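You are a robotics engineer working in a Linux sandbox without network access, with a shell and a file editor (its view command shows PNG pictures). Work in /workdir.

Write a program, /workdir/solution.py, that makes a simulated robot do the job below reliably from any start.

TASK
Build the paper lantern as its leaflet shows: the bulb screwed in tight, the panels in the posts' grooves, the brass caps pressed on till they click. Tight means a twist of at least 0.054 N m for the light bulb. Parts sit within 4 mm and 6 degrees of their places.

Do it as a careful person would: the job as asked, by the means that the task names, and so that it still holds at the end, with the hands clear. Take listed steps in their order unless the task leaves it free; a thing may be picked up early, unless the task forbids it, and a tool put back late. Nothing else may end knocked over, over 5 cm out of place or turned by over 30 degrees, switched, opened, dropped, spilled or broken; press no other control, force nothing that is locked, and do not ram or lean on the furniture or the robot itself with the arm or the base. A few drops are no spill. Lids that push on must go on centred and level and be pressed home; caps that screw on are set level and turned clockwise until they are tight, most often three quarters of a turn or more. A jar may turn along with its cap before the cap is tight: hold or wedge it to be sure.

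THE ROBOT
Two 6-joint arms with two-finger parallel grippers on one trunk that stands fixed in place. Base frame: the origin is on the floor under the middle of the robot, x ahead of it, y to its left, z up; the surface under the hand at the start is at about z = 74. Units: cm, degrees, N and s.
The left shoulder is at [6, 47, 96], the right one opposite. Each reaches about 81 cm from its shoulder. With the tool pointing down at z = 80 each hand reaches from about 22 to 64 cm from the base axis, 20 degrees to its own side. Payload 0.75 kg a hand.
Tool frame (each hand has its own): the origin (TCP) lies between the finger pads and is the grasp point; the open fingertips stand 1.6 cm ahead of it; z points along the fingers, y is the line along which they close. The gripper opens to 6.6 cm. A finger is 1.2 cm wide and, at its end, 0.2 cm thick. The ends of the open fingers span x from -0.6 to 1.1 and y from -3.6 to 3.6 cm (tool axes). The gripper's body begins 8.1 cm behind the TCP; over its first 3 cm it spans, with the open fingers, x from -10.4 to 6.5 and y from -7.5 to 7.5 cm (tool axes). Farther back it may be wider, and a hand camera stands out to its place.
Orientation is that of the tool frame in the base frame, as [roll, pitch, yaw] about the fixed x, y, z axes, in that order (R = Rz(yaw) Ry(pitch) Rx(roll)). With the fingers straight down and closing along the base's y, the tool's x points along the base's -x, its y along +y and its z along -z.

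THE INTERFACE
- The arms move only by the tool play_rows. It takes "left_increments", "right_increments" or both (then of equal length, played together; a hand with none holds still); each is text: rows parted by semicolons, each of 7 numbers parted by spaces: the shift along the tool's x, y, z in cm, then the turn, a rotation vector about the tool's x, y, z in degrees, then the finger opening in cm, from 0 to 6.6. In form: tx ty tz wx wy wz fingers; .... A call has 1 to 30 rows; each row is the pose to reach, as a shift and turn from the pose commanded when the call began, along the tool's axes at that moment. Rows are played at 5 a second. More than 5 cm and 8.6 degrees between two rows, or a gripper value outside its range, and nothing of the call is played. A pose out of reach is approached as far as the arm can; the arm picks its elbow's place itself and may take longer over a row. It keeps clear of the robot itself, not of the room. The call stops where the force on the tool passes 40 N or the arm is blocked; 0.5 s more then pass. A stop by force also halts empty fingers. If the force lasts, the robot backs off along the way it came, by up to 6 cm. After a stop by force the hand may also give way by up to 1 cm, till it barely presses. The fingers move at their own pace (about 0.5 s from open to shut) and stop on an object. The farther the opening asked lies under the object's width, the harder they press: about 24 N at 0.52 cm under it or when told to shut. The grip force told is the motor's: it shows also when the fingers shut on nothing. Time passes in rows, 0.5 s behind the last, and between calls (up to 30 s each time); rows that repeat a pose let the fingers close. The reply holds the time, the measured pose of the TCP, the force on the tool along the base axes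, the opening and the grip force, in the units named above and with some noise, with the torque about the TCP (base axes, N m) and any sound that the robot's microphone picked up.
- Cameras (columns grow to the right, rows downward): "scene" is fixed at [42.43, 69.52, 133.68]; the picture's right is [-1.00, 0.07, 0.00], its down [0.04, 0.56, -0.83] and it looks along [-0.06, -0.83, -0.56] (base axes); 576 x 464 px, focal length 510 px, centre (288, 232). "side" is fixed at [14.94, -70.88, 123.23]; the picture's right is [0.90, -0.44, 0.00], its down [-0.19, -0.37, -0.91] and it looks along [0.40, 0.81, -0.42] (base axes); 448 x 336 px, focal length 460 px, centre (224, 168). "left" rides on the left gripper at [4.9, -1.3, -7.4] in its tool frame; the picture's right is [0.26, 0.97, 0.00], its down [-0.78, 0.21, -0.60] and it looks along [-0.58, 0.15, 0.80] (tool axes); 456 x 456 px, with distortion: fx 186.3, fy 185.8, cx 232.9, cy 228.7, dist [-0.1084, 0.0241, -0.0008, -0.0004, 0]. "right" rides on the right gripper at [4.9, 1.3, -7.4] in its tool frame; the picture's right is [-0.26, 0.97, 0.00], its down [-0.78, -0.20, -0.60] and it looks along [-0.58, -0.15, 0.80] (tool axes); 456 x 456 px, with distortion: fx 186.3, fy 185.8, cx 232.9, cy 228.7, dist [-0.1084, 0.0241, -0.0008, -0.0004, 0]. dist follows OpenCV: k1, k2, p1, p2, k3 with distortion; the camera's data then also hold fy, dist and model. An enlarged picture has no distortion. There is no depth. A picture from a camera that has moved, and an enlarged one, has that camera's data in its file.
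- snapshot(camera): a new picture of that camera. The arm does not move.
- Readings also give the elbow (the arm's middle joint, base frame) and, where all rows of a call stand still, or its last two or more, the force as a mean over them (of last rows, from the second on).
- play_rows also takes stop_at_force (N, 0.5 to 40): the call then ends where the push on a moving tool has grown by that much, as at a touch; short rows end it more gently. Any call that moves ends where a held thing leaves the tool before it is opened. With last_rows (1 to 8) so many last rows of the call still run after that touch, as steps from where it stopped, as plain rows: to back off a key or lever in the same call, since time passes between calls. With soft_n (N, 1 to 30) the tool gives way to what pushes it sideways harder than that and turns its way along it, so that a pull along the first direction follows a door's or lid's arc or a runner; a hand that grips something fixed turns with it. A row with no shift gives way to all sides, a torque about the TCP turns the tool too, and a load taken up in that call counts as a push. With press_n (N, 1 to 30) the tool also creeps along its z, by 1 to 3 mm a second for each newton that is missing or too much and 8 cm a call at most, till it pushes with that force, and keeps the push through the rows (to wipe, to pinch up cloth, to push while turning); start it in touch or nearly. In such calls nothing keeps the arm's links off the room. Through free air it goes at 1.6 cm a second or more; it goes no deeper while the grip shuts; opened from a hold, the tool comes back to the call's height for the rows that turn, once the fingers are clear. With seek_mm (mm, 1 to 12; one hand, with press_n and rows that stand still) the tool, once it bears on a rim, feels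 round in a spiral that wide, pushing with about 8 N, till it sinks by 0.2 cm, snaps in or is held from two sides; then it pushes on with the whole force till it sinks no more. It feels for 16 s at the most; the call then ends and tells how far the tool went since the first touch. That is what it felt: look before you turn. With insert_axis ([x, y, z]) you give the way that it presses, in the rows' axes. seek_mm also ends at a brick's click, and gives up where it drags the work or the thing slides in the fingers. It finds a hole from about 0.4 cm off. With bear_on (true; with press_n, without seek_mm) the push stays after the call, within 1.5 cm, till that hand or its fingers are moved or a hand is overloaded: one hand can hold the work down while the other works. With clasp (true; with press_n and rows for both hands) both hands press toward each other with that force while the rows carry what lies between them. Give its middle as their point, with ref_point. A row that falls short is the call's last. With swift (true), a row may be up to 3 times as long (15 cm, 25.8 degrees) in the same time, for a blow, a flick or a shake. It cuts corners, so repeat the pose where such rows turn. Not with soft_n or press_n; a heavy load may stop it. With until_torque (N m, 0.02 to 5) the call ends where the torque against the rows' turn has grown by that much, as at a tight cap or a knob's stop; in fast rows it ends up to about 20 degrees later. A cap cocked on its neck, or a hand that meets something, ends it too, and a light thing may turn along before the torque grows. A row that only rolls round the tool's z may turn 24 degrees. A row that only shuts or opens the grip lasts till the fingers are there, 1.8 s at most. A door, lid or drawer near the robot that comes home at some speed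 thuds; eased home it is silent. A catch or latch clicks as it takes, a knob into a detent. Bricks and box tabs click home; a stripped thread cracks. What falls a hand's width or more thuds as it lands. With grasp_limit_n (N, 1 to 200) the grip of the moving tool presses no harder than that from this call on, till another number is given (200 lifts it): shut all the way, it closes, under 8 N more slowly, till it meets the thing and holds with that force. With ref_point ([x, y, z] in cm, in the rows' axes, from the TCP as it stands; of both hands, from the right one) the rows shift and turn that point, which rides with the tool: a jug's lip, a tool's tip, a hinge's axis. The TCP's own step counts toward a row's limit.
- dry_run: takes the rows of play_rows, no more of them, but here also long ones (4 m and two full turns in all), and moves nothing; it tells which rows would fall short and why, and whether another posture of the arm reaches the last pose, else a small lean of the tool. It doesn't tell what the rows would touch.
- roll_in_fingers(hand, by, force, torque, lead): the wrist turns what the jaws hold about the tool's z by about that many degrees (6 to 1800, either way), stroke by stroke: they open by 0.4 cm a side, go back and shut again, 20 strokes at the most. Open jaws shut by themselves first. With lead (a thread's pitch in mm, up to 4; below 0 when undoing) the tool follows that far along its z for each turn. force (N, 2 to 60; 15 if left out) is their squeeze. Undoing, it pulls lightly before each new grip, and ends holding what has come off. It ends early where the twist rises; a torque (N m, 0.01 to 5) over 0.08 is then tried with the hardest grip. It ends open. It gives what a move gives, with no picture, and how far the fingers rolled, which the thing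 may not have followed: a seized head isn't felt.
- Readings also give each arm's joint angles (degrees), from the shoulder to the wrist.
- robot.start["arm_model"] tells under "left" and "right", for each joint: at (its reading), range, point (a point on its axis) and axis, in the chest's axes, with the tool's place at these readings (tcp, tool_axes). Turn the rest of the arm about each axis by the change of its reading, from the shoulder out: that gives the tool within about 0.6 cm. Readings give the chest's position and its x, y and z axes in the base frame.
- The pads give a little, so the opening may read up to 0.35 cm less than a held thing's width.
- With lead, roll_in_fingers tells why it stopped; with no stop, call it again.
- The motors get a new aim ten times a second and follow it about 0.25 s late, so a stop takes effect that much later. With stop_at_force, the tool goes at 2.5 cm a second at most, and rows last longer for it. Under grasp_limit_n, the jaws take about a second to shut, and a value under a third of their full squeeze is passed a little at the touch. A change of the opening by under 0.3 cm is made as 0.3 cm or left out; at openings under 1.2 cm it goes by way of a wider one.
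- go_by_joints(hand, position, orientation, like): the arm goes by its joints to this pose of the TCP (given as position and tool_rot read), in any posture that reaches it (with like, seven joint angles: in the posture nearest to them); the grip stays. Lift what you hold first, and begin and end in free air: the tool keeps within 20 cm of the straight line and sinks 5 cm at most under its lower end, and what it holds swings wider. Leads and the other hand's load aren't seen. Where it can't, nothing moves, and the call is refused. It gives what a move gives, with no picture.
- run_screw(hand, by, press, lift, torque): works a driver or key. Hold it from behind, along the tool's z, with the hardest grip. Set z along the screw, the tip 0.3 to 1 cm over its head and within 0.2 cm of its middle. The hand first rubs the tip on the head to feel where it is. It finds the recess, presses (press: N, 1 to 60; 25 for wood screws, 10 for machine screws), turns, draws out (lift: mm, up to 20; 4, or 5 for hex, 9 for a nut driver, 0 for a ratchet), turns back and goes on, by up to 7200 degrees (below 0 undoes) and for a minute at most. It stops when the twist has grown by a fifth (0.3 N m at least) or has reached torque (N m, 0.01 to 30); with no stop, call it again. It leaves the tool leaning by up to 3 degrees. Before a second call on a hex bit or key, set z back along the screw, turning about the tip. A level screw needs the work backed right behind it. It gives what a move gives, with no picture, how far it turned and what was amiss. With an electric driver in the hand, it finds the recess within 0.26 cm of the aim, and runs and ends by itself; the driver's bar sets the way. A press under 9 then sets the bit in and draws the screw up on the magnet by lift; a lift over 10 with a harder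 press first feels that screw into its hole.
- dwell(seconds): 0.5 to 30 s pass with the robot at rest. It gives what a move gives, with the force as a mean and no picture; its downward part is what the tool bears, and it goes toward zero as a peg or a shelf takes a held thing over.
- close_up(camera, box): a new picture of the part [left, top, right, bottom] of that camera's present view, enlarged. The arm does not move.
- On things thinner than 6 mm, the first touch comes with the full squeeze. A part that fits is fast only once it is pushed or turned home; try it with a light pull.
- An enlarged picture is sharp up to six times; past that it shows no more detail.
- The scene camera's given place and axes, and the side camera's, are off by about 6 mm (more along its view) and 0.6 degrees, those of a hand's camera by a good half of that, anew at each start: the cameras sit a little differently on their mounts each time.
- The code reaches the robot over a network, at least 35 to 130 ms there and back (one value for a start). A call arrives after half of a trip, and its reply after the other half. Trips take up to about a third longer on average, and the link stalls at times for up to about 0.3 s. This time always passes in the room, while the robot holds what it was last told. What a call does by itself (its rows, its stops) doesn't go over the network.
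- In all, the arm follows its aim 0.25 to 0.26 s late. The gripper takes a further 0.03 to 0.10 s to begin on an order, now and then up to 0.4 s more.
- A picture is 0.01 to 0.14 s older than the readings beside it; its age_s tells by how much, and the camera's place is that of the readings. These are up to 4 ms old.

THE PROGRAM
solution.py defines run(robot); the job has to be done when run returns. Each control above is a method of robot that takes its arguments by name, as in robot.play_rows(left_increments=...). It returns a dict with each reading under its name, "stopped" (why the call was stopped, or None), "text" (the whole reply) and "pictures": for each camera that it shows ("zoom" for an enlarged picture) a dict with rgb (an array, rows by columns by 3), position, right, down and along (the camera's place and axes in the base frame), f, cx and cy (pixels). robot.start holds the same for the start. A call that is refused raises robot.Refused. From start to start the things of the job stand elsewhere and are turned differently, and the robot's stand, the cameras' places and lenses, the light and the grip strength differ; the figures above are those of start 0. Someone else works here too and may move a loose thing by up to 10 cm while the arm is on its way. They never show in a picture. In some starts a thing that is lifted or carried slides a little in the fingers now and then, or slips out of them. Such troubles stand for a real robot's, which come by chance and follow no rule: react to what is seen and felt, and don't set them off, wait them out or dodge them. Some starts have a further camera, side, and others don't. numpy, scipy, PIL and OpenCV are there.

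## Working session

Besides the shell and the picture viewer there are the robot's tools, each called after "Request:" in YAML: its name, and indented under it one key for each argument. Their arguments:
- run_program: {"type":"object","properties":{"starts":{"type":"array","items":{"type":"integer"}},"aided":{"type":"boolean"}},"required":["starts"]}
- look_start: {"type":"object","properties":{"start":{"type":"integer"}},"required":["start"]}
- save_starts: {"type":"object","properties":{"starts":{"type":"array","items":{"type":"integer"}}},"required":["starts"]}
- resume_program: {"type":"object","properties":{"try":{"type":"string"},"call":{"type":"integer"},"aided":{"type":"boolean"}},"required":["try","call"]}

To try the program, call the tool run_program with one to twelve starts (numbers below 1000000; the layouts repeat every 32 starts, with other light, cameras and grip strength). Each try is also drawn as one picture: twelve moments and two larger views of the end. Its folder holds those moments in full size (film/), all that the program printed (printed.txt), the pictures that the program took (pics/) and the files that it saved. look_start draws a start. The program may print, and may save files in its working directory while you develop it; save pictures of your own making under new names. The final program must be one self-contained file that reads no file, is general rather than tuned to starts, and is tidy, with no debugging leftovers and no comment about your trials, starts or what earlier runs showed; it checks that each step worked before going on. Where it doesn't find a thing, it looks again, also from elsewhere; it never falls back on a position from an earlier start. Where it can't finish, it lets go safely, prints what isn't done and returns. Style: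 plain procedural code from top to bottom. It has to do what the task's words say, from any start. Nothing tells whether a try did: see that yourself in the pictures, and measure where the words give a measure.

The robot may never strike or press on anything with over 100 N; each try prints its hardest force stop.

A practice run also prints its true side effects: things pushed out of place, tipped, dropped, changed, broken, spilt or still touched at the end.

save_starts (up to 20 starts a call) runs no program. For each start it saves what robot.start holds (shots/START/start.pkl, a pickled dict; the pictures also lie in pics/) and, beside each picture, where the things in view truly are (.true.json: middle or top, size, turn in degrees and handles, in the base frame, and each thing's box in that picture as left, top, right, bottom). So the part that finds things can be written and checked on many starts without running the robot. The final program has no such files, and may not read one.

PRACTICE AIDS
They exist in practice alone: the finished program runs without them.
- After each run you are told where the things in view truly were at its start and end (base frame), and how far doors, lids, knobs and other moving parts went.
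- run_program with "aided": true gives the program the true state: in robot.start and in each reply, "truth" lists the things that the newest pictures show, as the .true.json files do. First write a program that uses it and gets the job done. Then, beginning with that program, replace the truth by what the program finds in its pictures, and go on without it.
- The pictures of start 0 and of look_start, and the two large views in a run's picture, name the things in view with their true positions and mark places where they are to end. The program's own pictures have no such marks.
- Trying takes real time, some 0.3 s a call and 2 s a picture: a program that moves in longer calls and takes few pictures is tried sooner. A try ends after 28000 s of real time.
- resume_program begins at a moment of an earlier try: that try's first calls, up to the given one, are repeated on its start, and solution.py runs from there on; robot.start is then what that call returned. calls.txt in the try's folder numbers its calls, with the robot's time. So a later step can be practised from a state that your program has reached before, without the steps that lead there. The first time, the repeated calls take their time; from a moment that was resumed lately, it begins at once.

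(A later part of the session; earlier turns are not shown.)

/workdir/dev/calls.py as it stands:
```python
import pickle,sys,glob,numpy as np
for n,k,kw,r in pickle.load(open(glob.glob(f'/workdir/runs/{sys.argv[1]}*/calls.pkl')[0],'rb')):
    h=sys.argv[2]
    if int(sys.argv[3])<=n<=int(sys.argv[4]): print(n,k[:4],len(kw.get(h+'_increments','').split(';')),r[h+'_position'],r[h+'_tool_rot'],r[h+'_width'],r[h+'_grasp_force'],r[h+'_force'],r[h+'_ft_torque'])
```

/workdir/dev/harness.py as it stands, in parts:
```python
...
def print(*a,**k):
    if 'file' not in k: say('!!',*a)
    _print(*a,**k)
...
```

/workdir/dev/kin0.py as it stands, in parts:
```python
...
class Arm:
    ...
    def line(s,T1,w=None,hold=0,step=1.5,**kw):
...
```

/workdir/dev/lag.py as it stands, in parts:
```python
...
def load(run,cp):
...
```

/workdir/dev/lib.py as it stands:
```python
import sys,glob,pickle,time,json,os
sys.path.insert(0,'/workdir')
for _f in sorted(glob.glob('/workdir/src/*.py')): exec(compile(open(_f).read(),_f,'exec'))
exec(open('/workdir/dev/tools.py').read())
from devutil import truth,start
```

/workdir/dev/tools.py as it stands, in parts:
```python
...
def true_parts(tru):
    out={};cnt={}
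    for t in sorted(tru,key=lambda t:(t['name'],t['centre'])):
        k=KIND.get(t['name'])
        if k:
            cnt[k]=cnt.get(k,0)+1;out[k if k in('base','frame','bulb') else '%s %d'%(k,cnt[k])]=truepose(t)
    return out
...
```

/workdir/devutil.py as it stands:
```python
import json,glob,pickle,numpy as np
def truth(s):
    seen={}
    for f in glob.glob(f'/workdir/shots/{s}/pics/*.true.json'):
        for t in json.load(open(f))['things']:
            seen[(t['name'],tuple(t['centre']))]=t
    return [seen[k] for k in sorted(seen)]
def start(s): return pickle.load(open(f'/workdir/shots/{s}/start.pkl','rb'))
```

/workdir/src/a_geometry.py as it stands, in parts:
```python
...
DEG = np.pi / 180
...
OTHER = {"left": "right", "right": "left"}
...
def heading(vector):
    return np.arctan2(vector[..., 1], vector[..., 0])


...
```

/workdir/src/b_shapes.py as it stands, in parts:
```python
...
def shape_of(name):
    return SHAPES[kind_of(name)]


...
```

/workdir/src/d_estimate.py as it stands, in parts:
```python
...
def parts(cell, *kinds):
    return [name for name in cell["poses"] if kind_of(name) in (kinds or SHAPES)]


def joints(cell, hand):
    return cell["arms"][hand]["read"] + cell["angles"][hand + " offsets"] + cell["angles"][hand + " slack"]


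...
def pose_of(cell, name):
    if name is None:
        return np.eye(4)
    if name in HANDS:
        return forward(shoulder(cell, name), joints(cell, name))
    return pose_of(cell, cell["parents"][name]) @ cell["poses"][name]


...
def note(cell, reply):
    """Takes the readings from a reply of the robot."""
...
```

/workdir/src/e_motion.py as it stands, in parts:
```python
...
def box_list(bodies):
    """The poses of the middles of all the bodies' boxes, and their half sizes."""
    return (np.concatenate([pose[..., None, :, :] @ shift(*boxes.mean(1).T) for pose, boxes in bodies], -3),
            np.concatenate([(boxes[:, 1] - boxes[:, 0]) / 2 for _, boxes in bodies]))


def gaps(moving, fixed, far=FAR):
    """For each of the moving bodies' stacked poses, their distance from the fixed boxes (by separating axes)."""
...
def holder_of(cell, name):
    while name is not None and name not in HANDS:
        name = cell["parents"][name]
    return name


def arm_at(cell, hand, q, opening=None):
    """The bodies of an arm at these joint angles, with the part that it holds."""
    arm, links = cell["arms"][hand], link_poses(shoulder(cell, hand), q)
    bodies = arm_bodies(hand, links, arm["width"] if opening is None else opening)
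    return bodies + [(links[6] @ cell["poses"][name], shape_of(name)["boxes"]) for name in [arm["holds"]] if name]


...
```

```bash
cd /workdir && ./lg 031_start39 | awk '/^\[398 /{f=1} /^\[414 /{f=0} /^\[520 /{f=1} /^\[538 /{f=0} f' | cut -c1-170; python3 dev/calls.py 031_start39 left 406 411;  ./lg 031_start35 | awk '/fit_next panel/{n++} n==1||n==2' | grep -v "ease_in\|CHECKP" | cut -c1-170 | head -48
```

```text
[398 747s]   -> hover mm [ 0.3  0.1 -0.3] deg [-0.  -0.1  0.2]
[399 749s]   -> ease_in mm [-0.3  0.9 -1.3] deg [-0.   0.1 -0.3] F [0. 0. 0.] read [ 13.3 -13.    2.7]
[401 757s]   -> ease_in mm [-0.1  1.3 -1.3] deg [-0.  -0.1 -0.3] F [0. 0. 0.] read [-10.4  10.   -4.6]
[402 762s]   -> ease_in mm [ 0.7  1.  -0.3] deg [ 0.1 -0.  -0.1] F [0. 0. 0.] read [-9.2  8.2 -3.3]
[404 769s]   -> ease_in mm [ 1.4 -0.6 -1.1] deg [-0.2 -0.3  0.2] F [0. 0. 0.] read [-9.7 10.  -3.9]
[406 769s]   -> line_up base sd 0.041 mm [  0.1 -55.5 150. ] deg [-0.5 -0.3 -0.3]
[406 769s]   -> in_grooves True [[[10.3, -0.32], [0.5, -0.1]], [[-0.05, 0.44], [-0.14, 10.24]]]
[407 772s]   -> ease_in mm [ 0.2 -0.6  0.2] deg [-0.3  0.  -0.2] F [-0. -0. -0.] read [ 10.8 -10.3   1.6]
[408 774s]   -> ease_in mm [ 0.9 -0.1 -0.8] deg [ 0.1 -0.   0.1] F [-0. -0. -0.] read [ 0.6 -0.2  3.8]
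[409 776s]   -> ease_in mm [-1.4 -5.4  8.3] deg [-0.5  0.8  0.5] F [-0. -0. -1.] read [ 4.2 -1.6 12.2]
[410 780s]   -> ease_in mm [ 0.   0.3 -1.1] deg [ 0.2 -0.   0.1] F [0. 0. 0.] read [-7.   5.2 -2.7]
[413 782s]   -> line_up base sd 0.046 mm [  5.2 -55.3 188.7] deg [ 3.2 -4.1 11.5]
[520 1037s]   -> line_up base sd 0.030 mm [  0.6 -53.7 151.5] deg [-0.2 -1.   0.8]
[520 1037s]   -> in_grooves True [[[10.34, 0.07], [0.54, 0.03]], [[0.06, 0.47], [0.22, 10.27]]]
[521 1040s]   -> ease_in mm [ 0.4  1.6 -1.2] deg [ 0.1 -0.   0.1] F [-0. -0. -0.] read [ 1.3 -1.4  2.5]
[522 1041s]   -> ease_in mm [ 1.2  1.8 -1.6] deg [ 0.2 -0.1  0.2] F [-0. -0. -0.] read [-1.4 -0.3  2.5]
[523 1042s]   -> ease_in mm [-6.2  1.8 16.3] deg [1.2 1.6 0.1] F [-0. -0. -1.] read [-5.3  3.9 16.4]
[524 1047s]   -> ease_in mm [ 0.9 -0.5 -0.7] deg [-0.2  0.   0. ] F [0. 0. 0.] read [ 2.6 -0.9 -4.2]
[524 1047s] !! Trouble: panel 3 does not go into its grooves.
[526 1049s]   -> line_up base sd 0.056 mm [  9.3 -64.5 196.5] deg [ -0.1  -1.2 -10.4]
[528 1051s]   -> hover mm [ 0.4  0.4 -0.2] deg [-0.   0.  -0.1]
[529 1053s]   -> ease_in mm [-0.5  0.2 -0.7] deg [-0.   0.3  0.1] F [0. 0. 0.] read [ 0.1 -1.   2.5]
[530 1058s]   -> ease_in mm [-0.6  1.4 -0.9] deg [ 0.1 -0.   0.1] F [0. 0. 0.] read [-8.4  4.6  0.8]
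[531 1062s]   -> ease_in mm [ 0.8 -0.3 -0.9] deg [ 0.1 -0.1 -0.1] F [0. 0. 0.] read [ 8.8 -5.1 -2.2]
[532 1068s]   -> ease_in mm [-0.   1.1  0.2] deg [-0.   0.  -0.2] F [0. 0. 0.] read [-6.8  4.4  1.1]
[534 1068s]   -> line_up base sd 0.030 mm [ -0.  -53.2 150.9] deg [ 0.1 -0.1 -0.3]
[534 1068s]   -> in_grooves True [[[10.27, -0.07], [0.47, 0.11]], [[0.05, 0.5], [0.41, 10.3]]]
[535 1070s]   -> ease_in mm [0.5 0.5 0.1] deg [ 0.   0.2 -0.2] F [-0. -0. -0.] read [ 0.7 -0.6  2.5]
[536 1072s]   -> ease_in mm [ 0.  -0.6  0. ] deg [ 0.   0.2 -0.2] F [-0. -0. -0.] read [ 1.8 -0.6  1.6]
[537 1073s]   -> ease_in mm [ 2.6  0.1 -4.1] deg [-0.2 -0.6 -0.2] F [-0. -0. -1.] read [ 1.2 -1.6  2.5]
[537 1073s] let_go left panel 3 [45.18  1.42 80.38] yaw 88.8 tilt 0.7 lean -85 az -91
[541 1076s]   -> is_seated panel 3 2 True mm [ 2.3 -0.4  0.7] deg [  -0.2   -0.3 -179.9]
[541 1076s] CHECKPOINT fit_next 8
[541 1076s] ===== fit_next panel
[541 1076s] pick_up left panel 4 lean -50 az -92 at [-0.56  0.   12.87] [54.09 14.79 74.4 ] yaw 89.8 tilt 1.8
[548 1085s]   -> line_up None sd 0.138 mm [539.9 145.2 789.3] deg [ 1.1  1.5 90. ]
[548 1085s]   -> pick_up width 0.41
[553 1101s]   -> line_up base sd 0.029 mm [-64.8  -4.3 197. ] deg [ 0.1  0.6 79.2]
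[556 1105s]   -> hover mm [-0.3  0.  -0.6] deg [-0.1  0.1 -0.1]
[557 1106s]   -> ease_in mm [0.1 0.7 1.7] deg [-0.   0.2 -0.2] F [0. 0. 0.] read [ 0.5 -0.8  3.1]
[559 1115s]   -> ease_in mm [ 0.6 -0.   0.8] deg [-0.  -0.   0.3] F [0. 0. 0.] read [-3.4 10.9 -2.6]
[560 1120s]   -> ease_in mm [-0.6 -0.2  0.8] deg [ 0.2  0.2 -0.1] F [0. 0. 0.] read [-3.1 10.9 -1.3]
[562 1127s]   -> ease_in mm [ 0.8 -1.6 -0.6] deg [-0.1 -0.1 -0. ] F [0. 0. 0.] read [-3.5 12.6 -2.4]
[564 1127s]   -> line_up base sd 0.024 mm [-53.6   1.1 150.1] deg [ 0.2 -0.  89.8]
[564 1127s]   -> in_grooves True [[[0.44, 0.03], [10.24, -0.1]], [[0.07, 10.38], [0.02, 0.58]]]
[565 1130s]   -> ease_in mm [0.5 0.3 0.1] deg [ 0.1 -0.   0. ] F [-0. -0. -0.] read [ 0.1 -0.8  2.5]
[566 1131s]   -> ease_in mm [ 0.2 -0.  -0.6] deg [0.  0.2 0.1] F [-0. -0. -0.] read [ 0.8 -1.8  3.3]
[567 1133s]   -> ease_in mm [1.3 0.3 1.2] deg [0.3 0.  0.1] F [-0. -0. -1.] read [-0.5  0.3  5.9]
[567 1133s] let_go left panel 4 [39.54 -4.22 76.9 ] yaw 179.3 tilt 0.2 lean -50 az -1
[570 1136s]   -> is_seated panel 4 1 True mm [ 0.5  0.  -0.2] deg [ 0.5 -0.   0.2]
[570 1136s] CHECKPOINT fit_next 9
[570 1136s] ===== fit_next frame
[570 1136s] pick_up right frame lean 30 az -15 at [0.26 0.   4.18] [ 52.51 -19.16  74.  ] yaw -14.9 tilt 0.1
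[578 1153s]   -> line_up None sd 0.099 mm [ 525.7 -192.5  784.6] deg [ -0.1  -0.3 -14.6]
[578 1153s]   -> pick_up width 1.29
[581 1159s]    see 581 right post 4 q0.33 n58 s1 REJECTED [ 0.09 -0.03 -0.11] [-0.1 -0.1 -0.3]
[581 1159s]   -> line_up base sd 0.034 mm [  0.2   2.  209.3] deg [-0.1  0.1 -0.5]
[583 1162s]   -> hover mm [ 0.5  0.  -0.4] deg [-0.  -0.1 -0. ]
[584 1164s]   -> ease_in mm [-0.  -0.6  1. ] deg [ 0.   0.1 -0.3] F [0. 0. 0.] read [0.8 1.1 1.8]
[585 1166s]   -> ease_in mm [ 0.8 -2.3  0.9] deg [-0.5 -0.3 -0.2] F [-0. -0. -2.] read [ 4.5  5.5 11.1]
[586 1166s]   -> line_up base sd 0.080 mm [  0.4  -1.9 163.4] deg [-0.1  0.2 -0.2]
[586 1166s] let_go right frame [39.94  1.26 90.33] yaw 88.9 tilt 0.2 lean 30 az 89
[589 1170s]   -> is_seated frame 0 True mm [-0.5 -0.5  0.2] deg [-0.5  0.1 -0. ]
[589 1170s] CHECKPOINT fit_next 10
[589 1170s] ===== fit_next cap
[589 1170s] pick_up right cap 4 lean 20 az 74 at [-1.    0.    1.34] [ 39.14 -20.52  74.86] yaw -105.6 tilt 90.0
[596 1182s]   -> line_up None sd 0.125 mm [ 389.6 -205.6  793. ] deg [ 78.9  61.8 -81.5]
[596 1182s]   -> pick_up width 1.59
[599 1189s]   -> line_up frame sd 0.023 mm [-53.4  55.2  38.9] deg [  1.4   0.7 -89.4]
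[600 1191s]   -> hover mm [-0.1 -0.3  0.1] deg [ 0.1 -0.  -0. ]
[601 1192s]   -> ease_in mm [-1.8 -1.2 -3.2] deg [ 0.1  0.7 -0.4] F [-0.  -0.  -1.5] read [-0.4  1.1  5.2]
[602 1192s]   -> line_up frame sd 0.063 mm [-55.2  55.2  12. ] deg [  0.5   0.1 -90.3]
[602 1192s] let_go right cap 4 [34.14 -4.25 91.55] yaw -1.2 tilt 0.5 lean -70 az 0
[605 1196s]   -> is_seated cap 4 1 True mm [-0.3  0.7  2.3] deg [ -0.5  -0.9 -90. ]
[605 1196s] CHECKPOINT fit_next 11
[605 1196s] ===== press_cap cap 4
[605 1196s]   -> pressing_pose right opening 0.80 x [-0.5  -0.87 -0.  ] y [-0.87  0.5   0.  ] z [ 0.  0. -1.]
[611 1209s]   press tips mm [-0.2 -0.1 -0.9] [34.12 -4.18 93.98] F [-0.02 -0.   -1.5 ] read [ 0.  -0.1  4.5] w 0.81 0.50
[612 1209s]   press tips mm [ 0.4 -0.5 -1.5] [34.18 -4.22 93.92] F [-0. -0. -5.] read [1.9 2.6 9.5] w 0.85 2.10
[613 1210s]   press tips mm [ 0.8 -1.  -1.7] [34.2  -4.24 93.9 ] F [-0. -0. -8.] read [-0.3  0.8 11.5] w 0.85 2.10
[614 1212s]    reply play_rows heard: snap
[614 1212s]   press tips mm [ 0.8 -2.  -3.8] [34.15 -4.3  93.69] F [ -0.  -0. -11.] read [-2.9 -5.2 13.3] w 0.93 14.10
[615 1213s]    reply play_rows stopped in row 4 (right hand): the held thing left the tool; the commanded pose is now the measured one
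[616 1214s]   press tips mm [0.5 0.2 3. ] [34.19 -4.16 94.37] F [0. 0. 0.] read [-0.5  0.9 -1.6] w 0.85 0.10
[617 1215s] CHECKPOINT press_cap 11
[617 1215s] ===== fit_next cap
[617 1215s] pick_up right cap 1 lean 50 az -58 at [-0.84  0.    1.83] [ 55.23 -32.69  74.85] yaw 137.0 tilt 89.9
[623 1228s]    reply play_rows stopped in row 6 (right hand): the held thing left the tool; the commanded pose is now the measured one
[624 1229s] lose cap 1
[624 1229s] !! Trouble: cap 1 is no longer in the hand.
[625 1229s]    see 625 right cap 1 q0.77 n221 s5 WIDER [-0.07  0.34 -0.28] [15.7 -0.3 -0.4]
[626 1229s]   -> is_at cap 1 True
[626 1229s] pick_up right cap 1 lean -40 az -74 at [-0.53  0.    2.14] [ 55.25 -33.1   74.88] yaw 121.4 tilt 89.7
[634 1245s]   -> line_up None sd 0.119 mm [ 549.5 -332.9  793.4] deg [-82.8  62.2  81.3]
[634 1245s]   -> pick_up width 1.63
[637 1252s]   -> line_up frame sd 0.028 mm [53.6 54.3 38.2] deg [  0.9   0.3 -89.6]
[642 1257s]   -> hover mm [ 0.3 -0.3  0.9] deg [ 0.1  0.  -0.1]
[643 1258s]   -> ease_in mm [-1.9 -1.3 -3.6] deg [ 0.2  1.2 -0.2] F [-0.  -0.  -1.5] read [-0.5 -0.7  3.6]
[644 1258s]   -> line_up frame sd 0.075 mm [53.3 55.6 10.9] deg [  0.9   0.7 -90.2]
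[644 1258s] let_go right cap 1 [34.29  6.81 91.49] yaw -1.2 tilt 1.1 lean 51 az -2
[647 1262s]   -> is_seated cap 1 0 True mm [0.3 0.8 2.5] deg [  2.   1. -90.]
[647 1262s] CHECKPOINT fit_next 12
[647 1262s] ===== press_cap cap 1
[647 1262s]   -> pressing_pose left opening 0.73 x [-0.26  0.97 -0.  ] y [0.97 0.26 0.  ] z [ 0. -0. -1.]
[657 1278s]   press tips mm [-0.4 -0.1 -1.1] [34.33  6.86 94.03] F [ 0.06 -0.02 -1.5 ] read [ 1.3 -0.3  1.8] w 0.81 0.00
[658 1279s]   press tips mm [-1.8  0.4 -4. ] [34.19  6.91 93.74] F [-0. -0. -5.] read [-0.4  0.1  5.7] w 1.15 7.10
[659 1280s]   press tips mm [-2.3 -0.4 -1.8] [34.27  6.8  93.96] F [-0. -0. -8.] read [-3.8  7.1  6.5] w 0.74 10.70
[660 1281s]    reply play_rows stopped in row 1 (left hand): the held thing left the tool; the commanded pose is now the measured one
[661 1282s]   press tips mm [-1.9 -0.8 -2.4] [34.38  6.81 93.9 ] F [ -0.  -0. -11.] read [ 2.3 -2.7  3.5] w 0.85 7.30
[662 1283s]    reply play_rows stopped in row 1 (left hand): the held thing left the tool; the commanded pose is now the measured one
[663 1284s]   press tips mm [-0.3  1.1  0.3] [34.35  6.98 94.17] F [0. 0. 0.] read [ 0.2 -1.2 -1.3] w 0.78 0.00
[664 1285s] !! Trouble: cap 1 has not clicked.
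[664 1285s]   -> pressing_pose left opening 0.70 x [-0.26  0.97 -0.  ] y [0.97 0.26 0.  ] z [ 0. -0. -1.]
[670 1292s]   press tips mm [-0.  -0.5  1. ] [34.44  6.73 94.24] F [ 0.   0.  -1.5] read [-2.7  3.9  5.6] w 0.67 0.00
[671 1293s]   press tips mm [-0.5 -0.6  0.8] [34.39  6.72 94.23] F [-0. -0. -5.] read [ 2.4 -1.5 11.3] w 0.67 0.00
[672 1294s]   press tips mm [-0.8 -1.2  0.5] [34.39  6.71 94.2 ] F [-0. -0. -8.] read [ 1.9 -2.9 14.9] w 0.67 0.00
[673 1295s]    reply play_rows stopped in row 1 (left hand): the held thing left the tool; the commanded pose is now the measured one
[674 1296s]    reply go_by_joints heard: snap | stopped (left hand): the held thing left the tool; the commanded pose is now the measured one
[674 1296s]   press tips mm [-0.9 -0.1  0.4] [34.41  6.87 94.19] F [ -0.  -0. -11.] read [-2.5  3.8 -1.7] w 0.78 5.30
[675 1297s]   press tips mm [ 0.5 -0.8  1.4] [34.49  6.7  94.28] F [0. 0. 0.] read [-4.8  6.3  1.3] w 0.59 0.00
[676 1299s] CHECKPOINT press_cap 12
[676 1299s] ===== fit_next cap
[676 1299s] pick_up right cap 3 lean 0 az 157 at [-0.95  0.    1.6 ] [ 35.06 -26.94  74.85] yaw -16.4 tilt 90.1
[684 1316s]   -> line_up None sd 0.112 mm [ 351.3 -268.4  793.3] deg [ 13.5  89.5 -12.5]
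[684 1316s]   -> pick_up width 1.59
[684 1316s] put_down right [ 33.34 -12.52  74.84] yaw -60.0 tilt 90.0
[688 1326s]   -> line_up None sd 0.127 mm [ 335.3 -125.1  794.6] deg [ 46.7  80.7 -46.9]
[689 1328s]   -> hover mm [-2.   1.8  0.8] deg [ 0.1 -0.1  0.2]
[690 1329s]   -> ease_in mm [-0.8  1.3  1. ] deg [ 0.1 -0.1  0.2] F [-0. -0. -1.] read [1.9 1.7 1.6]
[690 1329s] let_go right cap 3 [ 33.51 -12.54  74.92] yaw -60.1 tilt 89.9 lean 0 az -66
[693 1332s] pick_up right cap 3 lean 40 az 120 at [-0.92  0.    1.68] [ 33.66 -12.46  74.85] yaw -59.6 tilt 89.9
[702 1348s]   -> line_up None sd 0.116 mm [ 338.2 -124.3  794.1] deg [ 46.7  81.1 -46.3]
[702 1348s]   -> pick_up width 1.59
[706 1358s]   -> line_up frame sd 0.030 mm [-56.4 -57.3  41. ] deg [-0.  -0.1 -0.5]
[709 1361s]   -> hover mm [0.3 0.  0.1] deg [ 0.2 -0.1 -0.3]
[710 1363s]   -> ease_in mm [-1.3  0.7 -3.4] deg [-0.5  0.5  0.5] F [-0.  -0.  -1.5] read [2.1 1.2 3.3]
[711 1363s]   -> line_up frame sd 0.074 mm [-55.4 -53.5  11.3] deg [0.2 0.2 0.3]
[711 1363s] let_go right cap 3 [45.08 -4.17 91.54] yaw 89.9 tilt 0.1 lean -50 az 89
[714 1366s]   -> is_seated cap 3 2 True mm [0.8 0.3 2.7] deg [ 0.1 -0.9  0. ]
[714 1366s] CHECKPOINT fit_next 13
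[714 1366s] ===== press_cap cap 3
[714 1366s]   -> pressing_pose right opening 0.81 x [ 0.71 -0.71 -0.  ] y [-0.68 -0.68 -0.26] z [ 0.18  0.18 -0.97]
[723 1384s]   press tips mm [1.  0.2 0.2] [45.01 -4.35 94.11] F [ 0.28  0.26 -1.45] read [2.3 1.9 6.1] w 0.81 0.60
[724 1385s]   press tips mm [-0.3 -0.9 -0.2] [44.88 -4.46 94.08] F [-0. -0. -5.] read [-1.4 -0.8  7.2] w 0.85 1.20
[725 1386s]   press tips mm [-1.1 -2.  -0.8] [44.82 -4.51 94.02] F [-0. -0. -8.] read [-4.3 -5.6 10.8] w 0.89 1.50
[726 1387s]   press tips mm [ 0.  -0.7 -1.3] [45.   -4.28 93.97] F [ -0.  -0. -11.] read [-4.7 -5.7 11.2] w 0.89 1.90
[727 1388s]   press tips mm [-1.2 -2.1 -1.7] [44.82 -4.48 93.93] F [ -0.  -0. -14.] read [ 6.7  5.  20.6] w 0.93 2.50
[728 1389s]   press tips mm [-1.8 -2.8 -1.7] [44.82 -4.48 93.93] F [ -0.  -0. -17.] read [-1.8 -3.6 17.4] w 0.93 3.00
[729 1390s]    reply play_rows heard: snap
[729 1390s]   press tips mm [-3.5 -3.3 -2.1] [44.71 -4.45 93.89] F [ -0.  -0. -20.] read [-6.6 -6.  19.1] w 0.93 2.20
[730 1392s]   press tips mm [3.2 0.7 4.6] [45.23 -4.3  94.55] F [0. 0. 0.] read [ 6.9  5.8 -0.8] w 0.81 0.10
[731 1393s] CHECKPOINT press_cap 13
[731 1393s] ===== fit_next cap
[731 1393s] pick_up right cap 2 lean 10 az -154 at [-0.99  0.    1.43] [26.46 -9.73 74.85] yaw -139.6 tilt 90.0
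[740 1411s]   -> line_up None sd 0.114 mm [268.2 -99.  793. ] deg [ 112.1   25.  -113.4]
[740 1411s]   -> pick_up width 1.59
[740 1411s] put_down right [ 26.82 -14.5   74.84] yaw -30.0 tilt 90.0
[743 1427s]   -> line_up None sd 0.143 mm [ 270.6 -144.   795.7] deg [ 23.8  88.3 -23.3]
[744 1429s]   -> hover mm [-1.1  1.3  2.3] deg [0.2 0.3 0.1]
[745 1430s]   -> ease_in mm [-1.   0.8  2.4] deg [ 0.3 -0.  -0.1] F [-0. -0. -1.] read [0.4 0.9 4.9]
[745 1430s] let_go right cap 2 [ 27.07 -14.55  74.94] yaw -30.3 tilt 90.0 lean 10 az -32
[748 1433s] pick_up right cap 2 lean 50 az 150 at [-0.84  0.    1.83] [ 27.17 -14.44  74.85] yaw -30.3 tilt 90.0
[757 1455s]   -> line_up None sd 0.174 mm [ 271.9 -144.5  792.8] deg [ 23.4  88.  -24.1]
[757 1455s]   -> pick_up width 1.63
[761 1466s]   -> line_up frame sd 0.037 mm [ 55.3 -57.3  43.4] deg [ 0.3 -2.1  0.4]
[765 1471s]   -> hover mm [-0.4 -0.5  0.3] deg [-0.2 -0.  -0.2]
[766 1473s]   -> ease_in mm [-2.  -1.1 -4.3] deg [-0.4  0.7  0.2] F [-0.  -0.  -1.5] read [-2.6 -1.2  2.1]
[767 1473s]   -> line_up frame sd 0.098 mm [ 54.2 -54.8  12.3] deg [-0.2 -0.9  0.4]
[767 1473s] let_go right cap 2 [45.35  6.6  91.64] yaw 89.0 tilt 1.1 lean -38 az 89
[770 1476s]   -> is_seated cap 2 3 True mm [0.6 0.7 2.9] deg [ 0.3 -0.1  0.1]
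[770 1476s] CHECKPOINT fit_next 14
[770 1476s] ===== press_cap cap 2
[770 1476s]   -> pressing_pose left opening 0.81 x [ 0.71  0.71 -0.  ] y [ 0.7  -0.7   0.13] z [ 0.09 -0.09 -0.99]
[778 1493s]   press tips mm [ 0.5 -0.8 -0.1] [45.2   6.69 94.14] F [ 0.15 -0.15 -1.49] read [ 2.8 -3.3  7.9] w 0.81 0.00
[779 1494s]   press tips mm [-0.1 -0.6 -0.6] [45.15  6.7  94.09] F [-0. -0. -5.] read [ 5.2 -4.7 13.7] w 0.85 1.60
[780 1495s]   press tips mm [-0.8 -0.4 -0.6] [45.08  6.78 94.09] F [-0. -0. -8.] read [ 3.2 -3.3 15. ] w 0.85 1.10
[781 1496s]   press tips mm [-1.6  0.  -0.9] [45.04  6.81 94.06] F [ -0.  -0. -11.] read [ 3.6 -4.5 18.8] w 0.85 0.90
[782 1497s]   press tips mm [-2.2  0.2 -1.3] [45.07  6.8  94.02] F [ -0.  -0. -14.] read [-4.2  5.  14.7] w 0.89 1.30
[783 1498s]   press tips mm [-2.8  0.6 -1.4] [45.06  6.81 94.02] F [ -0.  -0. -17.] read [-4.5  5.3 16.7] w 0.89 1.80
[784 1498s]   press tips mm [-3.   1.1 -1.4] [45.1   6.83 94.02] F [ -0.  -0. -20.] read [-4.1  5.7 20.8] w 0.89 1.60
[785 1499s]   press tips mm [-3.6  1.8 -1.5] [45.08  6.86 94.01] F [ -0.  -0. -23.] read [-6.2  7.1 22.1] w 0.89 2.00
[786 1500s]   press tips mm [-4.6  2.6 -1.6] [45.03  6.88 94.  ] F [ -0.  -0. -26.] read [-6.9  9.  23.7] w 0.93 2.50
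[787 1501s]   press tips mm [-5.3  3.2 -1.7] [45.04  6.86 93.99] F [ -0.  -0. -29.] read [-9.1 10.2 26.9] w 0.93 2.10
[788 1501s]   press tips mm [-5.8  3.4 -2. ] [45.08  6.81 93.96] F [ -0.  -0. -32.] read [-5.1  6.1 30.9] w 0.93 2.40
[789 1503s]   press tips mm [-0.   0.1  0.4] [45.15  6.78 94.2 ] F [0. 0. 0.] read [ 9.3 -9.8  2.2] w 0.81 0.20
[790 1504s] !! Trouble: cap 2 has not clicked.
[790 1504s]   -> pressing_pose left opening 0.74 x [ 0.97  0.26 -0.  ] y [ 0.26 -0.96  0.13] z [ 0.03 -0.13 -0.99]
[797 1514s]   press tips mm [-1.3 -0.4 -2. ] [45.12  6.74 93.97] F [ 0.05 -0.19 -1.49] read [-4.1  5.1 -0.4] w 1.00 1.50
[798 1516s]   press tips mm [-0.8  0.8 -3.7] [45.16  6.87 93.8 ] F [-0. -0. -5.] read [ 2.6 -3.1 11.4] w 0.89 14.90
[799 1516s]   press tips mm [-1.2  1.5 -3.5] [45.18  6.88 93.82] F [-0. -0. -8.] read [-6.4  6.8  5.9] w 0.89 14.70
[800 1517s]   press tips mm [-0.9  2.3 -3.3] [45.25  6.9  93.84] F [ -0.  -0. -11.] read [-6.   5.5 10.2] w 0.89 14.70
[801 1518s]   press tips mm [-0.5  2.9 -3.5] [45.28  6.88 93.82] F [ -0.  -0. -14.] read [-5.3  4.3 13.4] w 0.89 14.30
[802 1519s]    reply play_rows heard: snap
[802 1519s]   press tips mm [-1.3  4.7 -4.5] [45.17  6.99 93.72] F [ -0.  -0. -17.] read [-4.6  2.8 17.5] w 0.89 14.00
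[803 1521s]    reply play_rows stopped in row 6 (left hand): the held thing left the tool; the commanded pose is now the measured one
[804 1522s]   press tips mm [ 1.5 -1.   2.4] [45.4   6.68 94.41] F [0. 0. 0.] read [ 2.5 -2.4  0.6] w 0.81 0.10
[805 1523s] CHECKPOINT press_cap 14
[807 1529s] !! The lantern is built.
[807 1529s] END real 2721s cpu 236s
407 play 6 [45.42, -0.59, 97.77] [-176.6, -31.8, -94.4] 0.41 23.3 [10.8, -10.3, 1.6] [0.14, 0.03, -0.06]
408 play 7 [45.43, -0.53, 93.65] [-177.0, -31.7, -94.1] 0.41 23.2 [0.6, -0.2, 3.8] [0.15, 0.07, -0.07]
409 play 5 [45.83, -0.57, 90.57] [-176.3, -32.5, -94.1] 0.41 23.4 [4.2, -1.6, 12.2] [0.08, 0.23, -0.09]
410 play 22 [45.46, -0.65, 106.42] [-177.4, -32.0, -93.2] 0.41 23.1 [-7.0, 5.2, -2.7] [-0.17, -0.07, 0.03]
411 play 6 [46.51, -1.12, 105.99] [-177.7, -31.7, -82.5] 0.41 23.4 [-8.0, 8.4, -4.1] [-0.11, 0.01, -0.03]
[315 593s] ===== fit_next panel
[315 593s] pick_up left panel 3 lean -20 az -85 at [ 0.28  0.   13.  ] [50.51 14.64 74.42] yaw 89.9 tilt 1.8
[322 607s]   -> line_up None sd 0.181 mm [504.  142.5 788.6] deg [-2.9  0.2 90.3]
[322 607s]   -> pick_up width 0.38
[325 612s]   -> line_up base sd 0.076 mm [-61.1  10.  200.1] deg [  0.2  -1.5 100.8]
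[326 614s]   -> hover mm [0.3 0.1 1.8] deg [-0.1  0.   0. ]
[334 631s]   -> line_up base sd 0.071 mm [-52.7   3.2 150.9] deg [ 0.8 -2.2 90. ]
[334 631s]   -> in_grooves False [[[0.41, 0.22], [10.2, 0.16]], [[0.31, 10.57], [0.23, 0.78]]]
[339 638s]   -> line_up base sd 0.067 mm [-57.1  -5.  138.9] deg [-0.3  2.9 89.5]
[339 638s]   -> in_grooves False [[[1.21, -0.21], [11.01, -0.45]], [[0.16, 10.05], [-0.15, 0.27]]]
[343 643s]   -> line_up base sd 0.060 mm [-60.7   4.2 194.9] deg [  0.3  -0.6 101.5]
[344 645s]   -> hover mm [-0.5  1.3 -1. ] deg [0.2 0.  0.2]
[351 663s]   -> line_up base sd 0.064 mm [-53.9   0.6 149.9] deg [-0.1  0.1 89.9]
[351 663s]   -> in_grooves True [[[0.67, 0.02], [10.47, -0.25]], [[0.22, 10.3], [0.0, 0.5]]]
[354 669s] let_go left panel 3 [35.25  1.29 76.9 ] yaw 85.0 tilt 0.1 lean -20 az -94
[358 672s]   -> is_seated panel 3 1 False mm [-0.5 -0.  -4.1] deg [ 0.1 -0.  -0. ]
[358 672s] !! Trouble: panel 3 is not at its seat.
[358 672s] pick_up left panel 1 lean -20 az -85 at [ 0.28  0.   13.  ] [42.47 14.7  74.44] yaw 90.1 tilt 1.9
[365 684s]   -> line_up None sd 0.179 mm [428.  147.1 787.2] deg [-2.8 -2.8 89.9]
[365 684s]   -> pick_up width 0.38
[369 698s]   -> line_up base sd 0.033 mm [ -6.4  60.6 196.1] deg [  0.3   2.8 169.2]
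[371 701s]   -> hover mm [ 0.1 -1.3 -0.4] deg [-0.3 -0.2  0.3]
[377 718s]   -> line_up base sd 0.031 mm [ -0.   55.2 150.9] deg [  -0.2    0.1 -179.9]
[377 718s]   -> in_grooves True [[[10.26, -0.19], [0.46, -0.08]], [[0.13, 0.56], [0.29, 10.36]]]
[380 724s] let_go left panel 1 [41.12  6.1  76.86] yaw 174.8 tilt 0.2 lean -20 az -5
[383 727s]    see 383 scene base q0.71 n387 s1 WIDER [-0.06  0.01 -0.  ] [ 0.1  0.  -0.2]
[383 727s]   -> is_seated panel 1 0 True mm [-1. -0.  0.] deg [   0.2   -0.1 -179.9]
[383 727s] ===== fit_next panel
[383 727s] pick_up right panel 3 lean -30 az 85 at [ 1.24 -0.   12.95] [35.24  1.18 76.4 ] yaw 84.4 tilt 0.3
[386 741s]    see 386 right panel 3 q0.65 n259 s5 WIDER [-0.02  0.22 -0.02] [ 3.2 -0.2  0.5]
[392 747s]   -> line_up None sd 0.219 mm [355.   13.  815.1] deg [ 2.2  1.5 85. ]
[392 747s]   -> pick_up width 0.40
[395 761s]    see 395 scene post 3 q0.62 n174 s18 WIDER [ 0.11 -0.46 -0.02] [ 0.5  1.5 -0.7]
[396 761s]    see 396 side base q0.41 n147 s3 REJECTED [0.04 0.02 0.02] [ 0.  -0.   0.2]
[396 761s]    see 396 side post 2 q0.69 n116 s15 WIDER [ 0.41 -0.06  0.03] [-0.3  0.2 -0.3]
[396 761s]   -> line_up base sd 0.053 mm [ -5.2 -61.3 191.7] deg [ 0.7 -2.4  9.7]
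[397 763s]   -> hover mm [-0.2  0.4  0.6] deg [0.3 0.1 0.1]
[403 780s]   -> line_up base sd 0.035 mm [ -1.9 -56.6 151.4] deg [-0.8 -0.3  0.6]
[403 780s]   -> in_grooves False [[[10.18, -1.11], [0.38, -0.98]], [[-0.2, 0.78], [0.42, 10.56]]]
[407 790s]    see 407 side post 3 q0.63 n186 s8 WIDER [0.05 0.11 0.04] [ 0.6 -0.5 -5.4]
[407 790s]   -> line_up base sd 0.032 mm [ -0.1 -56.9 140.6] deg [-0.6  0.2  0.6]
[407 790s]   -> in_grooves False [[[10.25, -1.07], [0.45, -1.0]], [[-0.2, 0.65], [-0.02, 10.45]]]
[410 795s]   -> line_up base sd 0.078 mm [ -4.1 -61.3 198.1] deg [ 0.6 -0.1 10.8]
[411 796s]   -> hover mm [-1.1  0.8  0.9] deg [ 0.3  0.1 -0. ]
[419 816s]   -> line_up base sd 0.034 mm [  0.8 -55.6 151. ] deg [ 0.  -0.1  0.3]
[419 816s]   -> in_grooves False [[[10.34, -1.17], [0.54, -0.92]], [[0.02, 0.46], [0.04, 10.26]]]
[422 824s]   -> line_up base sd 0.032 mm [  1.1 -54.1 141. ] deg [ 0.1 -0.2  0.1]
[422 824s]   -> in_grooves False [[[10.35, -1.26], [0.56, -0.89]], [[0.04, 0.45], [0.05, 10.25]]]
```

```bash
cd /workdir && cat > dev/t_near.py <<'E'
exec(open('/workdir/dev/lib.py').read())
import pickle
run,view,hand=sys.argv[1:4]
cell,_=pickle.load(open(f'/workdir/runs/{run}/views/{int(view):04d}.pkl','rb'))
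calls={c[0]:c for c in pickle.load(open(f'/workdir/runs/{run}/calls.pkl','rb'))}
for n in map(int,sys.argv[4:]):
    r=dict(calls[n][3],text='',pictures={});note(cell,r)
    bodies=arm_at(cell,hand,joints(cell,hand)[None]);out=[]
    for o in parts(cell):
        if holder_of(cell,o): continue
        for i,(p,b) in enumerate(bodies):
            for j in range(len(b)):
                out.append((gaps([(p,b[j:j+1])],box_list([(pose_of(cell,o),shape_of(o)['boxes'])]))[0],o,i,j))
    print(n,[('%.2f'%g,o,i,j) for g,o,i,j in sorted(out)[:7]],'other arm %.1f'%gaps(bodies,box_list(arm_at(cell,OTHER[hand],joints(cell,OTHER[hand]))))[0],(joints(cell,hand)/DEG).round(0))
E
python3 dev/t_near.py 031_start39 406 left 408 409;python3 dev/t_near.py 031_start39 520 left 522 523; grep -n "def arm_bodies" -B32 -A14 src/a_geometry.py src/b_shapes.py | cut -d- -f2- | cut -c1-170
```

```text
408 [('-0.67', 'post 3', 6, 0), ('-0.10', 'post 2', 6, 0), ('0.43', 'panel 1', 6, 0), ('1.90', 'post 2', 5, 0), ('1.91', 'post 2', 4, 0), ('1.97', 'post 2', 5, 1), ('1.97', 'post 2', 4, 1)] other arm 6.0 [ -43.   41.   57.  -27.   62. -124.]
409 [('-0.59', 'post 3', 6, 0), ('-0.21', 'post 2', 6, 0), ('0.73', 'base', 6, 0), ('0.77', 'panel 1', 6, 0), ('1.38', 'post 2', 5, 0), ('1.39', 'post 2', 4, 0), ('1.45', 'post 2', 5, 1)] other arm 6.0 [ -43.   42.   61.  -29.   57. -120.]
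522 [('-0.43', 'post 3', 6, 0), ('-0.22', 'post 2', 6, 0), ('-0.16', 'post 3', 5, 4), ('-0.10', 'post 3', 4, 4), ('0.16', 'panel 1', 6, 0), ('1.86', 'post 3', 3, 0), ('1.89', 'panel 1', 4, 4)] other arm 6.0 [ -34.   41.   89. -108.   60.  -47.]
523 [('-0.92', 'post 2', 6, 0), ('-0.57', 'post 3', 4, 4), ('-0.46', 'post 3', 5, 4), ('-0.39', 'panel 1', 4, 4), ('0.05', 'post 3', 6, 0), ('0.56', 'panel 1', 6, 0), ('0.86', 'panel 1', 5, 4)] other arm 6.0 [ -35.   45.   87. -111.   63.  -44.]
127-
128-def shape_of(name):
129-    return SHAPES[kind_of(name)]
130-
131-
132-# ---------------------------------------------------------------- the shape of an arm
133-
134-FINGER_TIP = 1.55
135-TIPS = np.array([0.3, 0, FINGER_TIP])
136-HAND_BODY = np.array([((-2.5, -7.5, -11.2), (3.2, 7.5, -8.1)), ((-3, -3, -18), (3.5, 3, -11.2)),
137-                      ((-10.8, -2.6, -15), (-2.5, 2.6, -9))])
138-CAMERA_STALK = np.array([((3.2, 0.1, -10), (6.3, 2.5, -6.3))])
139-ARM_LINKS = {1: [((-2.5, -3.5, 0), (2.5, 3.5, 30)), ((-2.5, -3.5, 27), (9, 3.5, 33))],
140-             2: [((-2.6, -3.3, 0), (2.6, 3.3, 30))], 4: [((-2.8, -3, -2.5), (2.8, 3, 4))]}
141-
142-
143-def mirrored(boxes):
144-    return np.sort(boxes * (1, -1, 1), axis=1)
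145-
146-
147-def finger_bodies(tool, opening, slices=(0, 0.5, 1.2, 2.4, 4.2, 9.7)):
148-    """Both fingers as steps: they widen and thicken from the tip back."""
149-    finger = np.array([((-0.3 - 0.31 * taper, 0, FINGER_TIP - back),
150-                        (0.9 + 0.34 * taper, 0.2 + 0.33 * taper, FINGER_TIP - front))
151-                       for front, back, taper in zip(slices, slices[1:], np.minimum(slices[1:], 6.6))])
152-    return [(tool @ shift(0, opening / 2, 0), finger), (tool @ shift(0, -opening / 2, 0), mirrored(finger))]
153-
154-
155-def body_boxes(hand):
156-    return np.concatenate([HAND_BODY, CAMERA_STALK if hand == "right" else mirrored(CAMERA_STALK)])
157-
158-
src/b_shapes.py:159:def arm_bodies(hand, links, opening):
160-    """The arm as bodies: each a pose with the boxes that it carries."""
161-    return ([(links[k], np.array(boxes, float)) for k, boxes in ARM_LINKS.items()]
162-            + [(links[6], body_boxes(hand))] + finger_bodies(links[6], opening))
```

```bash
cd /workdir && python3 - <<'E'
import json,glob
from devutil import *
for s in (0,11,7,5):
    t=truth(s);print(s,[(x['name'],x.get('middle') or x.get('top'),x.get('size')) for x in t if not any(k in x['name'] for k in ('lantern','brass post','paper panel','light bulb'))][:8])
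E
./lg 031_start43 | sed -n '1,200p' | grep -v "ease_in\|note_gr" | cut -c1-150 | awk '/examine.*frame|Trouble|COMPARE|=====|Stopped/' | uniq | head -24; python3 - <<'E'
from PIL import Image
import glob
fs=sorted(glob.glob('/workdir/runs/031_start43/film/*.png'));a=Image.open(fs[0]);b=Image.open(fs[-1])
m=Image.new('RGB',(a.width*2,a.height));m.paste(a,(0,0));m.paste(b,(a.width,0));m.save('/tmp/m.png');print(m.size)
E
```

```text
0 [('yellow valve', None, [2.9, 2.9, 7.8])]
11 [('carousel platter', None, [21.6, 20.9, 4.6])]
7 [('yellow valve', None, [2.9, 2.9, 7.8])]
5 [('yellow valve', None, [2.9, 2.9, 7.8])]
[4 7s] ===== find 
[8 7s] ===== find 
[10 7s] ===== calibrate left
[31 76s] ===== calibrate right
[53 140s] ===== locate_racks
[58 143s] ===== read_grooves
[64 160s] ===== check_places 
[65 160s] ===== find 
[68 160s]   -> examine scene camera frame [ 58.31 -18.93] True [ 58.59 -18.89  73.99] yaw 75.4 tilt 0.1
[72 160s] COMPARE layout 11 base 0.9/-0 bulb 0.7/-1 frame 1.1/-1 post1 0.7/0 post2 0.7/-0 post3 0.6/-5 post4 0.7/0 panel1 0.8/-1 panel2 0.9/-1 panel3 
[72 160s] ===== set_base 
[154 330s] ===== fit_next bulb
[176 366s] ===== screw_bulb
[223 461s] ===== fit_next post
[248 500s] ===== fit_next post
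[279 551s] ===== fit_next post
(1280, 400)
```

View /tmp/m.png

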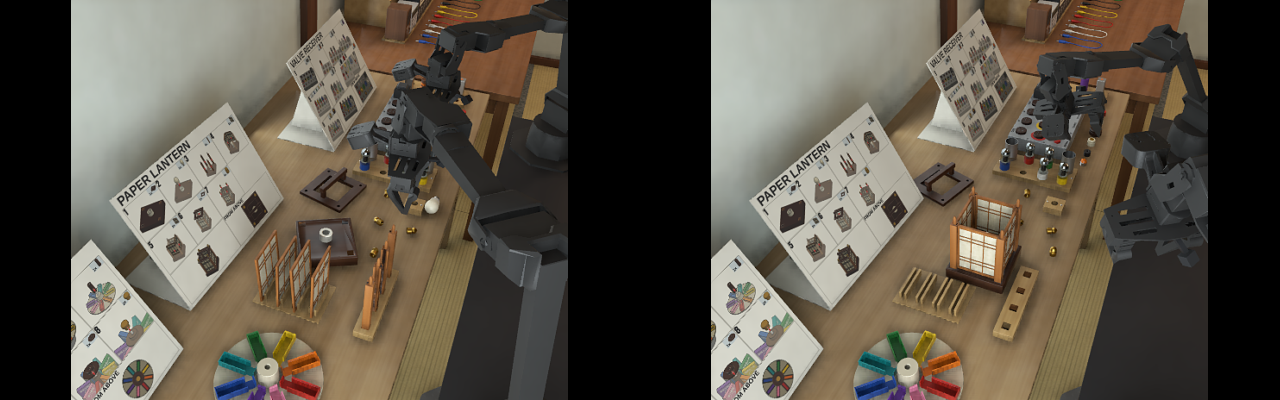

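```bash
cd /workdir && cat > dev/t_leaf.py <<'E'
exec(open('/workdir/dev/lib.py').read())
from PIL import Image,ImageDraw
ims=[]
for s in map(int,sys.argv[1:]):
    st=start(s);P=true_parts(truth(s));p=st['pictures']['scene']
    rack=np.mean([P[f'post {k}'][:3,3] for k in (1,2,3,4)],0);rack[2]=74
    im=Image.fromarray(p['rgb']).resize((p['rgb'].shape[1]*2,p['rgb'].shape[0]*2),Image.BICUBIC);d=ImageDraw.Draw(im)
    def px(x):
        v=np.array(x)+rack-p['position'];z=v@p['along'];return (2*(p['cx']+p['f']*(v@p['right'])/z),2*(p['cy']+p['f']*(v@p['down'])/z))
    for y in range(-100,41,10):
        for x0 in ([33.7] if y>-50 else [28]):
            a=px((x0,y,0));b=px((x0+34*np.sin(28*DEG),y,34*np.cos(28*DEG)));d.line([a,b],fill=(255,0,0));d.text(a,str(y),fill=(0,0,255))
    ims.append(im.crop((0,0,760,760)))
m=Image.new('RGB',(760*len(ims),760))
for i,im in enumerate(ims): m.paste(im,(760*i,0))
m.save('/tmp/m.png')
E
python3 dev/t_leaf.py 11 7
```

```text
(no output)
```

View /tmp/m.png

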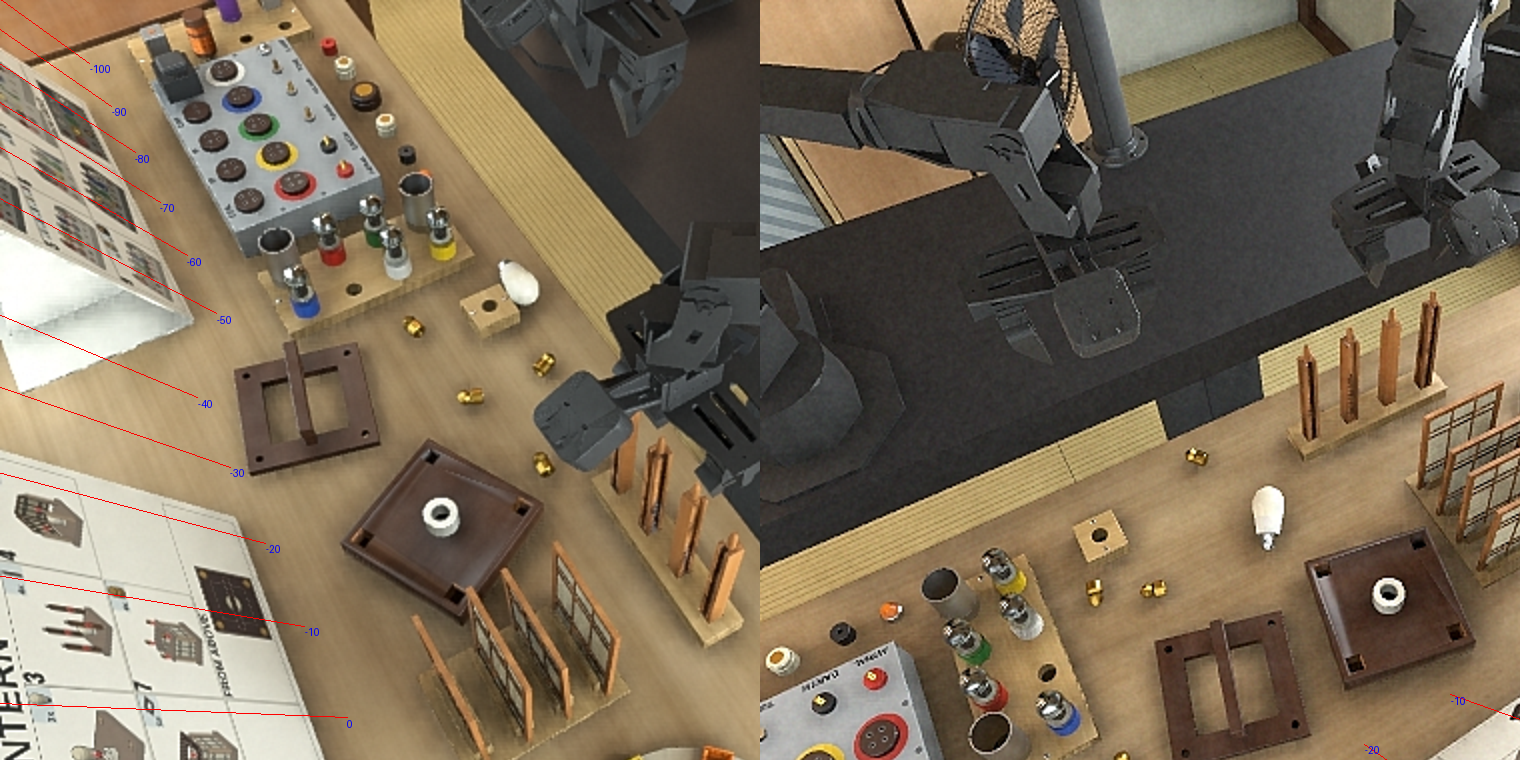

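```bash
cd /workdir && for s in 44 45 46 42 43 40 47 38; do echo "-- $s"; ./lg 031_start$s | grep "choose_site\|-> slide_base\|lose " | cut -c1-120 | tail -4; python3 - $s <<'E'
exec(open('/workdir/dev/lib.py').read())
import pickle,glob
for f in sorted(glob.glob(f'/workdir/runs/031_start{sys.argv[1]}/cp_*.pkl')):
    n,label,c=pickle.load(open(f,'rb'))
    if label in('set_base 0','fit_next 1','screw_bulb 1','fit_next 5'): T=pose_of(c,'base');print('  ',label,T[:2,3].round(1),'%.0f'%(heading(T[:3,0])/DEG),end='')
print()
E
done
```

```text
-- 44
[75 167s]   -> choose_site [43.4  -2.57 74.04] yaw 15.0 tilt 0.0 cpu 96
[116 279s]   -> slide_base [43.52 -2.61 74.05] yaw 15.2 tilt 0.0
   set_base 0 [43.5 -2.6] 15   fit_next 1 [43.5 -2.7] 15   screw_bulb 1 [42.5 -7.7] -40   fit_next 5 [42.5 -7.6] -40
-- 45
[77 176s]   -> choose_site [46.6   6.82 74.05] yaw 0.0 tilt 0.0 cpu 69
[101 230s]   -> slide_base [46.57  6.85 74.05] yaw 89.3 tilt 0.0
   set_base 0 [46.6  6.9] 89   fit_next 1 [46.6  6.8] 89   screw_bulb 1 [46.  7.] 85   fit_next 5 [45.8  7.1] 85
-- 46
[74 160s]   -> choose_site [41.03 -1.05 74.02] yaw 75.0 tilt 0.0 cpu 92
[116 264s]   -> slide_base [48.89 -1.57 74.02] yaw 75.1 tilt 0.1
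[133 284s]   -> slide_base [41.24 -0.91 74.01] yaw 74.0 tilt 0.1
   set_base 0 [41.2 -0.9] 74   fit_next 1 [41.2 -1. ] 74   screw_bulb 1 [40.7 -2.6] 51   fit_next 5 [40.7 -2.6] 51
-- 42
[74 172s]   -> choose_site [33.88 -9.36 74.03] yaw 0.0 tilt 0.0 cpu 103
[140 377s]   -> slide_base [ 36.64 -10.93  74.  ] yaw 21.6 tilt 0.1
[156 404s]   -> slide_base [33.41 -9.23 74.03] yaw -0.2 tilt 0.1
   set_base 0 [33.4 -9.2] -0   fit_next 1 [33.4 -9.3] 0   screw_bulb 1 [ 32.1 -12.4] -16   fit_next 5 [ 32.1 -12.4] -16
-- 43
[118 270s]   -> slide_base [53.05  2.43 74.05] yaw 6.6 tilt 0.0
[130 292s]   -> slide_base [53.12  2.27 74.05] yaw 4.5 tilt 0.1
[154 330s]   -> slide_base [47.11  5.75 74.04] yaw -0.2 tilt 0.0
[451 878s] lose frame
   set_base 0 [47.1  5.7] -0   fit_next 1 [47.1  5.7] -0   screw_bulb 1 [46.6  6.2] -1   fit_next 5 [46.5  6.3] -1
-- 40
[66 159s]   -> choose_site [ 43.7  -20.79  74.01] yaw 60.0 tilt 0.0 cpu 93
[105 255s]   -> slide_base [ 43.67 -20.88  74.  ] yaw 62.9 tilt 0.1
[445 869s] lose cap 4
   set_base 0 [ 43.7 -20.9] 63   fit_next 1 [ 43.7 -20.9] 63   screw_bulb 1 [ 43.1 -23.1] 48   fit_next 5 [ 43.  -23.1] 48
-- 47
[81 174s]   -> choose_site [40.48  6.75 74.03] yaw 0.0 tilt 0.0 cpu 101
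[101 232s]   -> slide_base [40.32  6.52 74.03] yaw 88.6 tilt 0.2
[544 1019s] lose cap 1
   set_base 0 [40.3  6.5] 89   fit_next 1 [40.2  6.3] 89   screw_bulb 1 [40.   6.4] 87   fit_next 5 [40.   6.5] 87
-- 38
[79 164s]   -> choose_site [45.54  6.52 74.03] yaw 0.0 tilt 0.0 cpu 66
[103 227s]   -> slide_base [45.54  6.72 74.03] yaw 89.5 tilt 0.0
[492 912s] lose cap 3
   set_base 0 [45.5  6.7] 89   fit_next 1 [45.3  6.6] 90   screw_bulb 1 [46.   5.9] 89   fit_next 5 [46.  6.] 89
```

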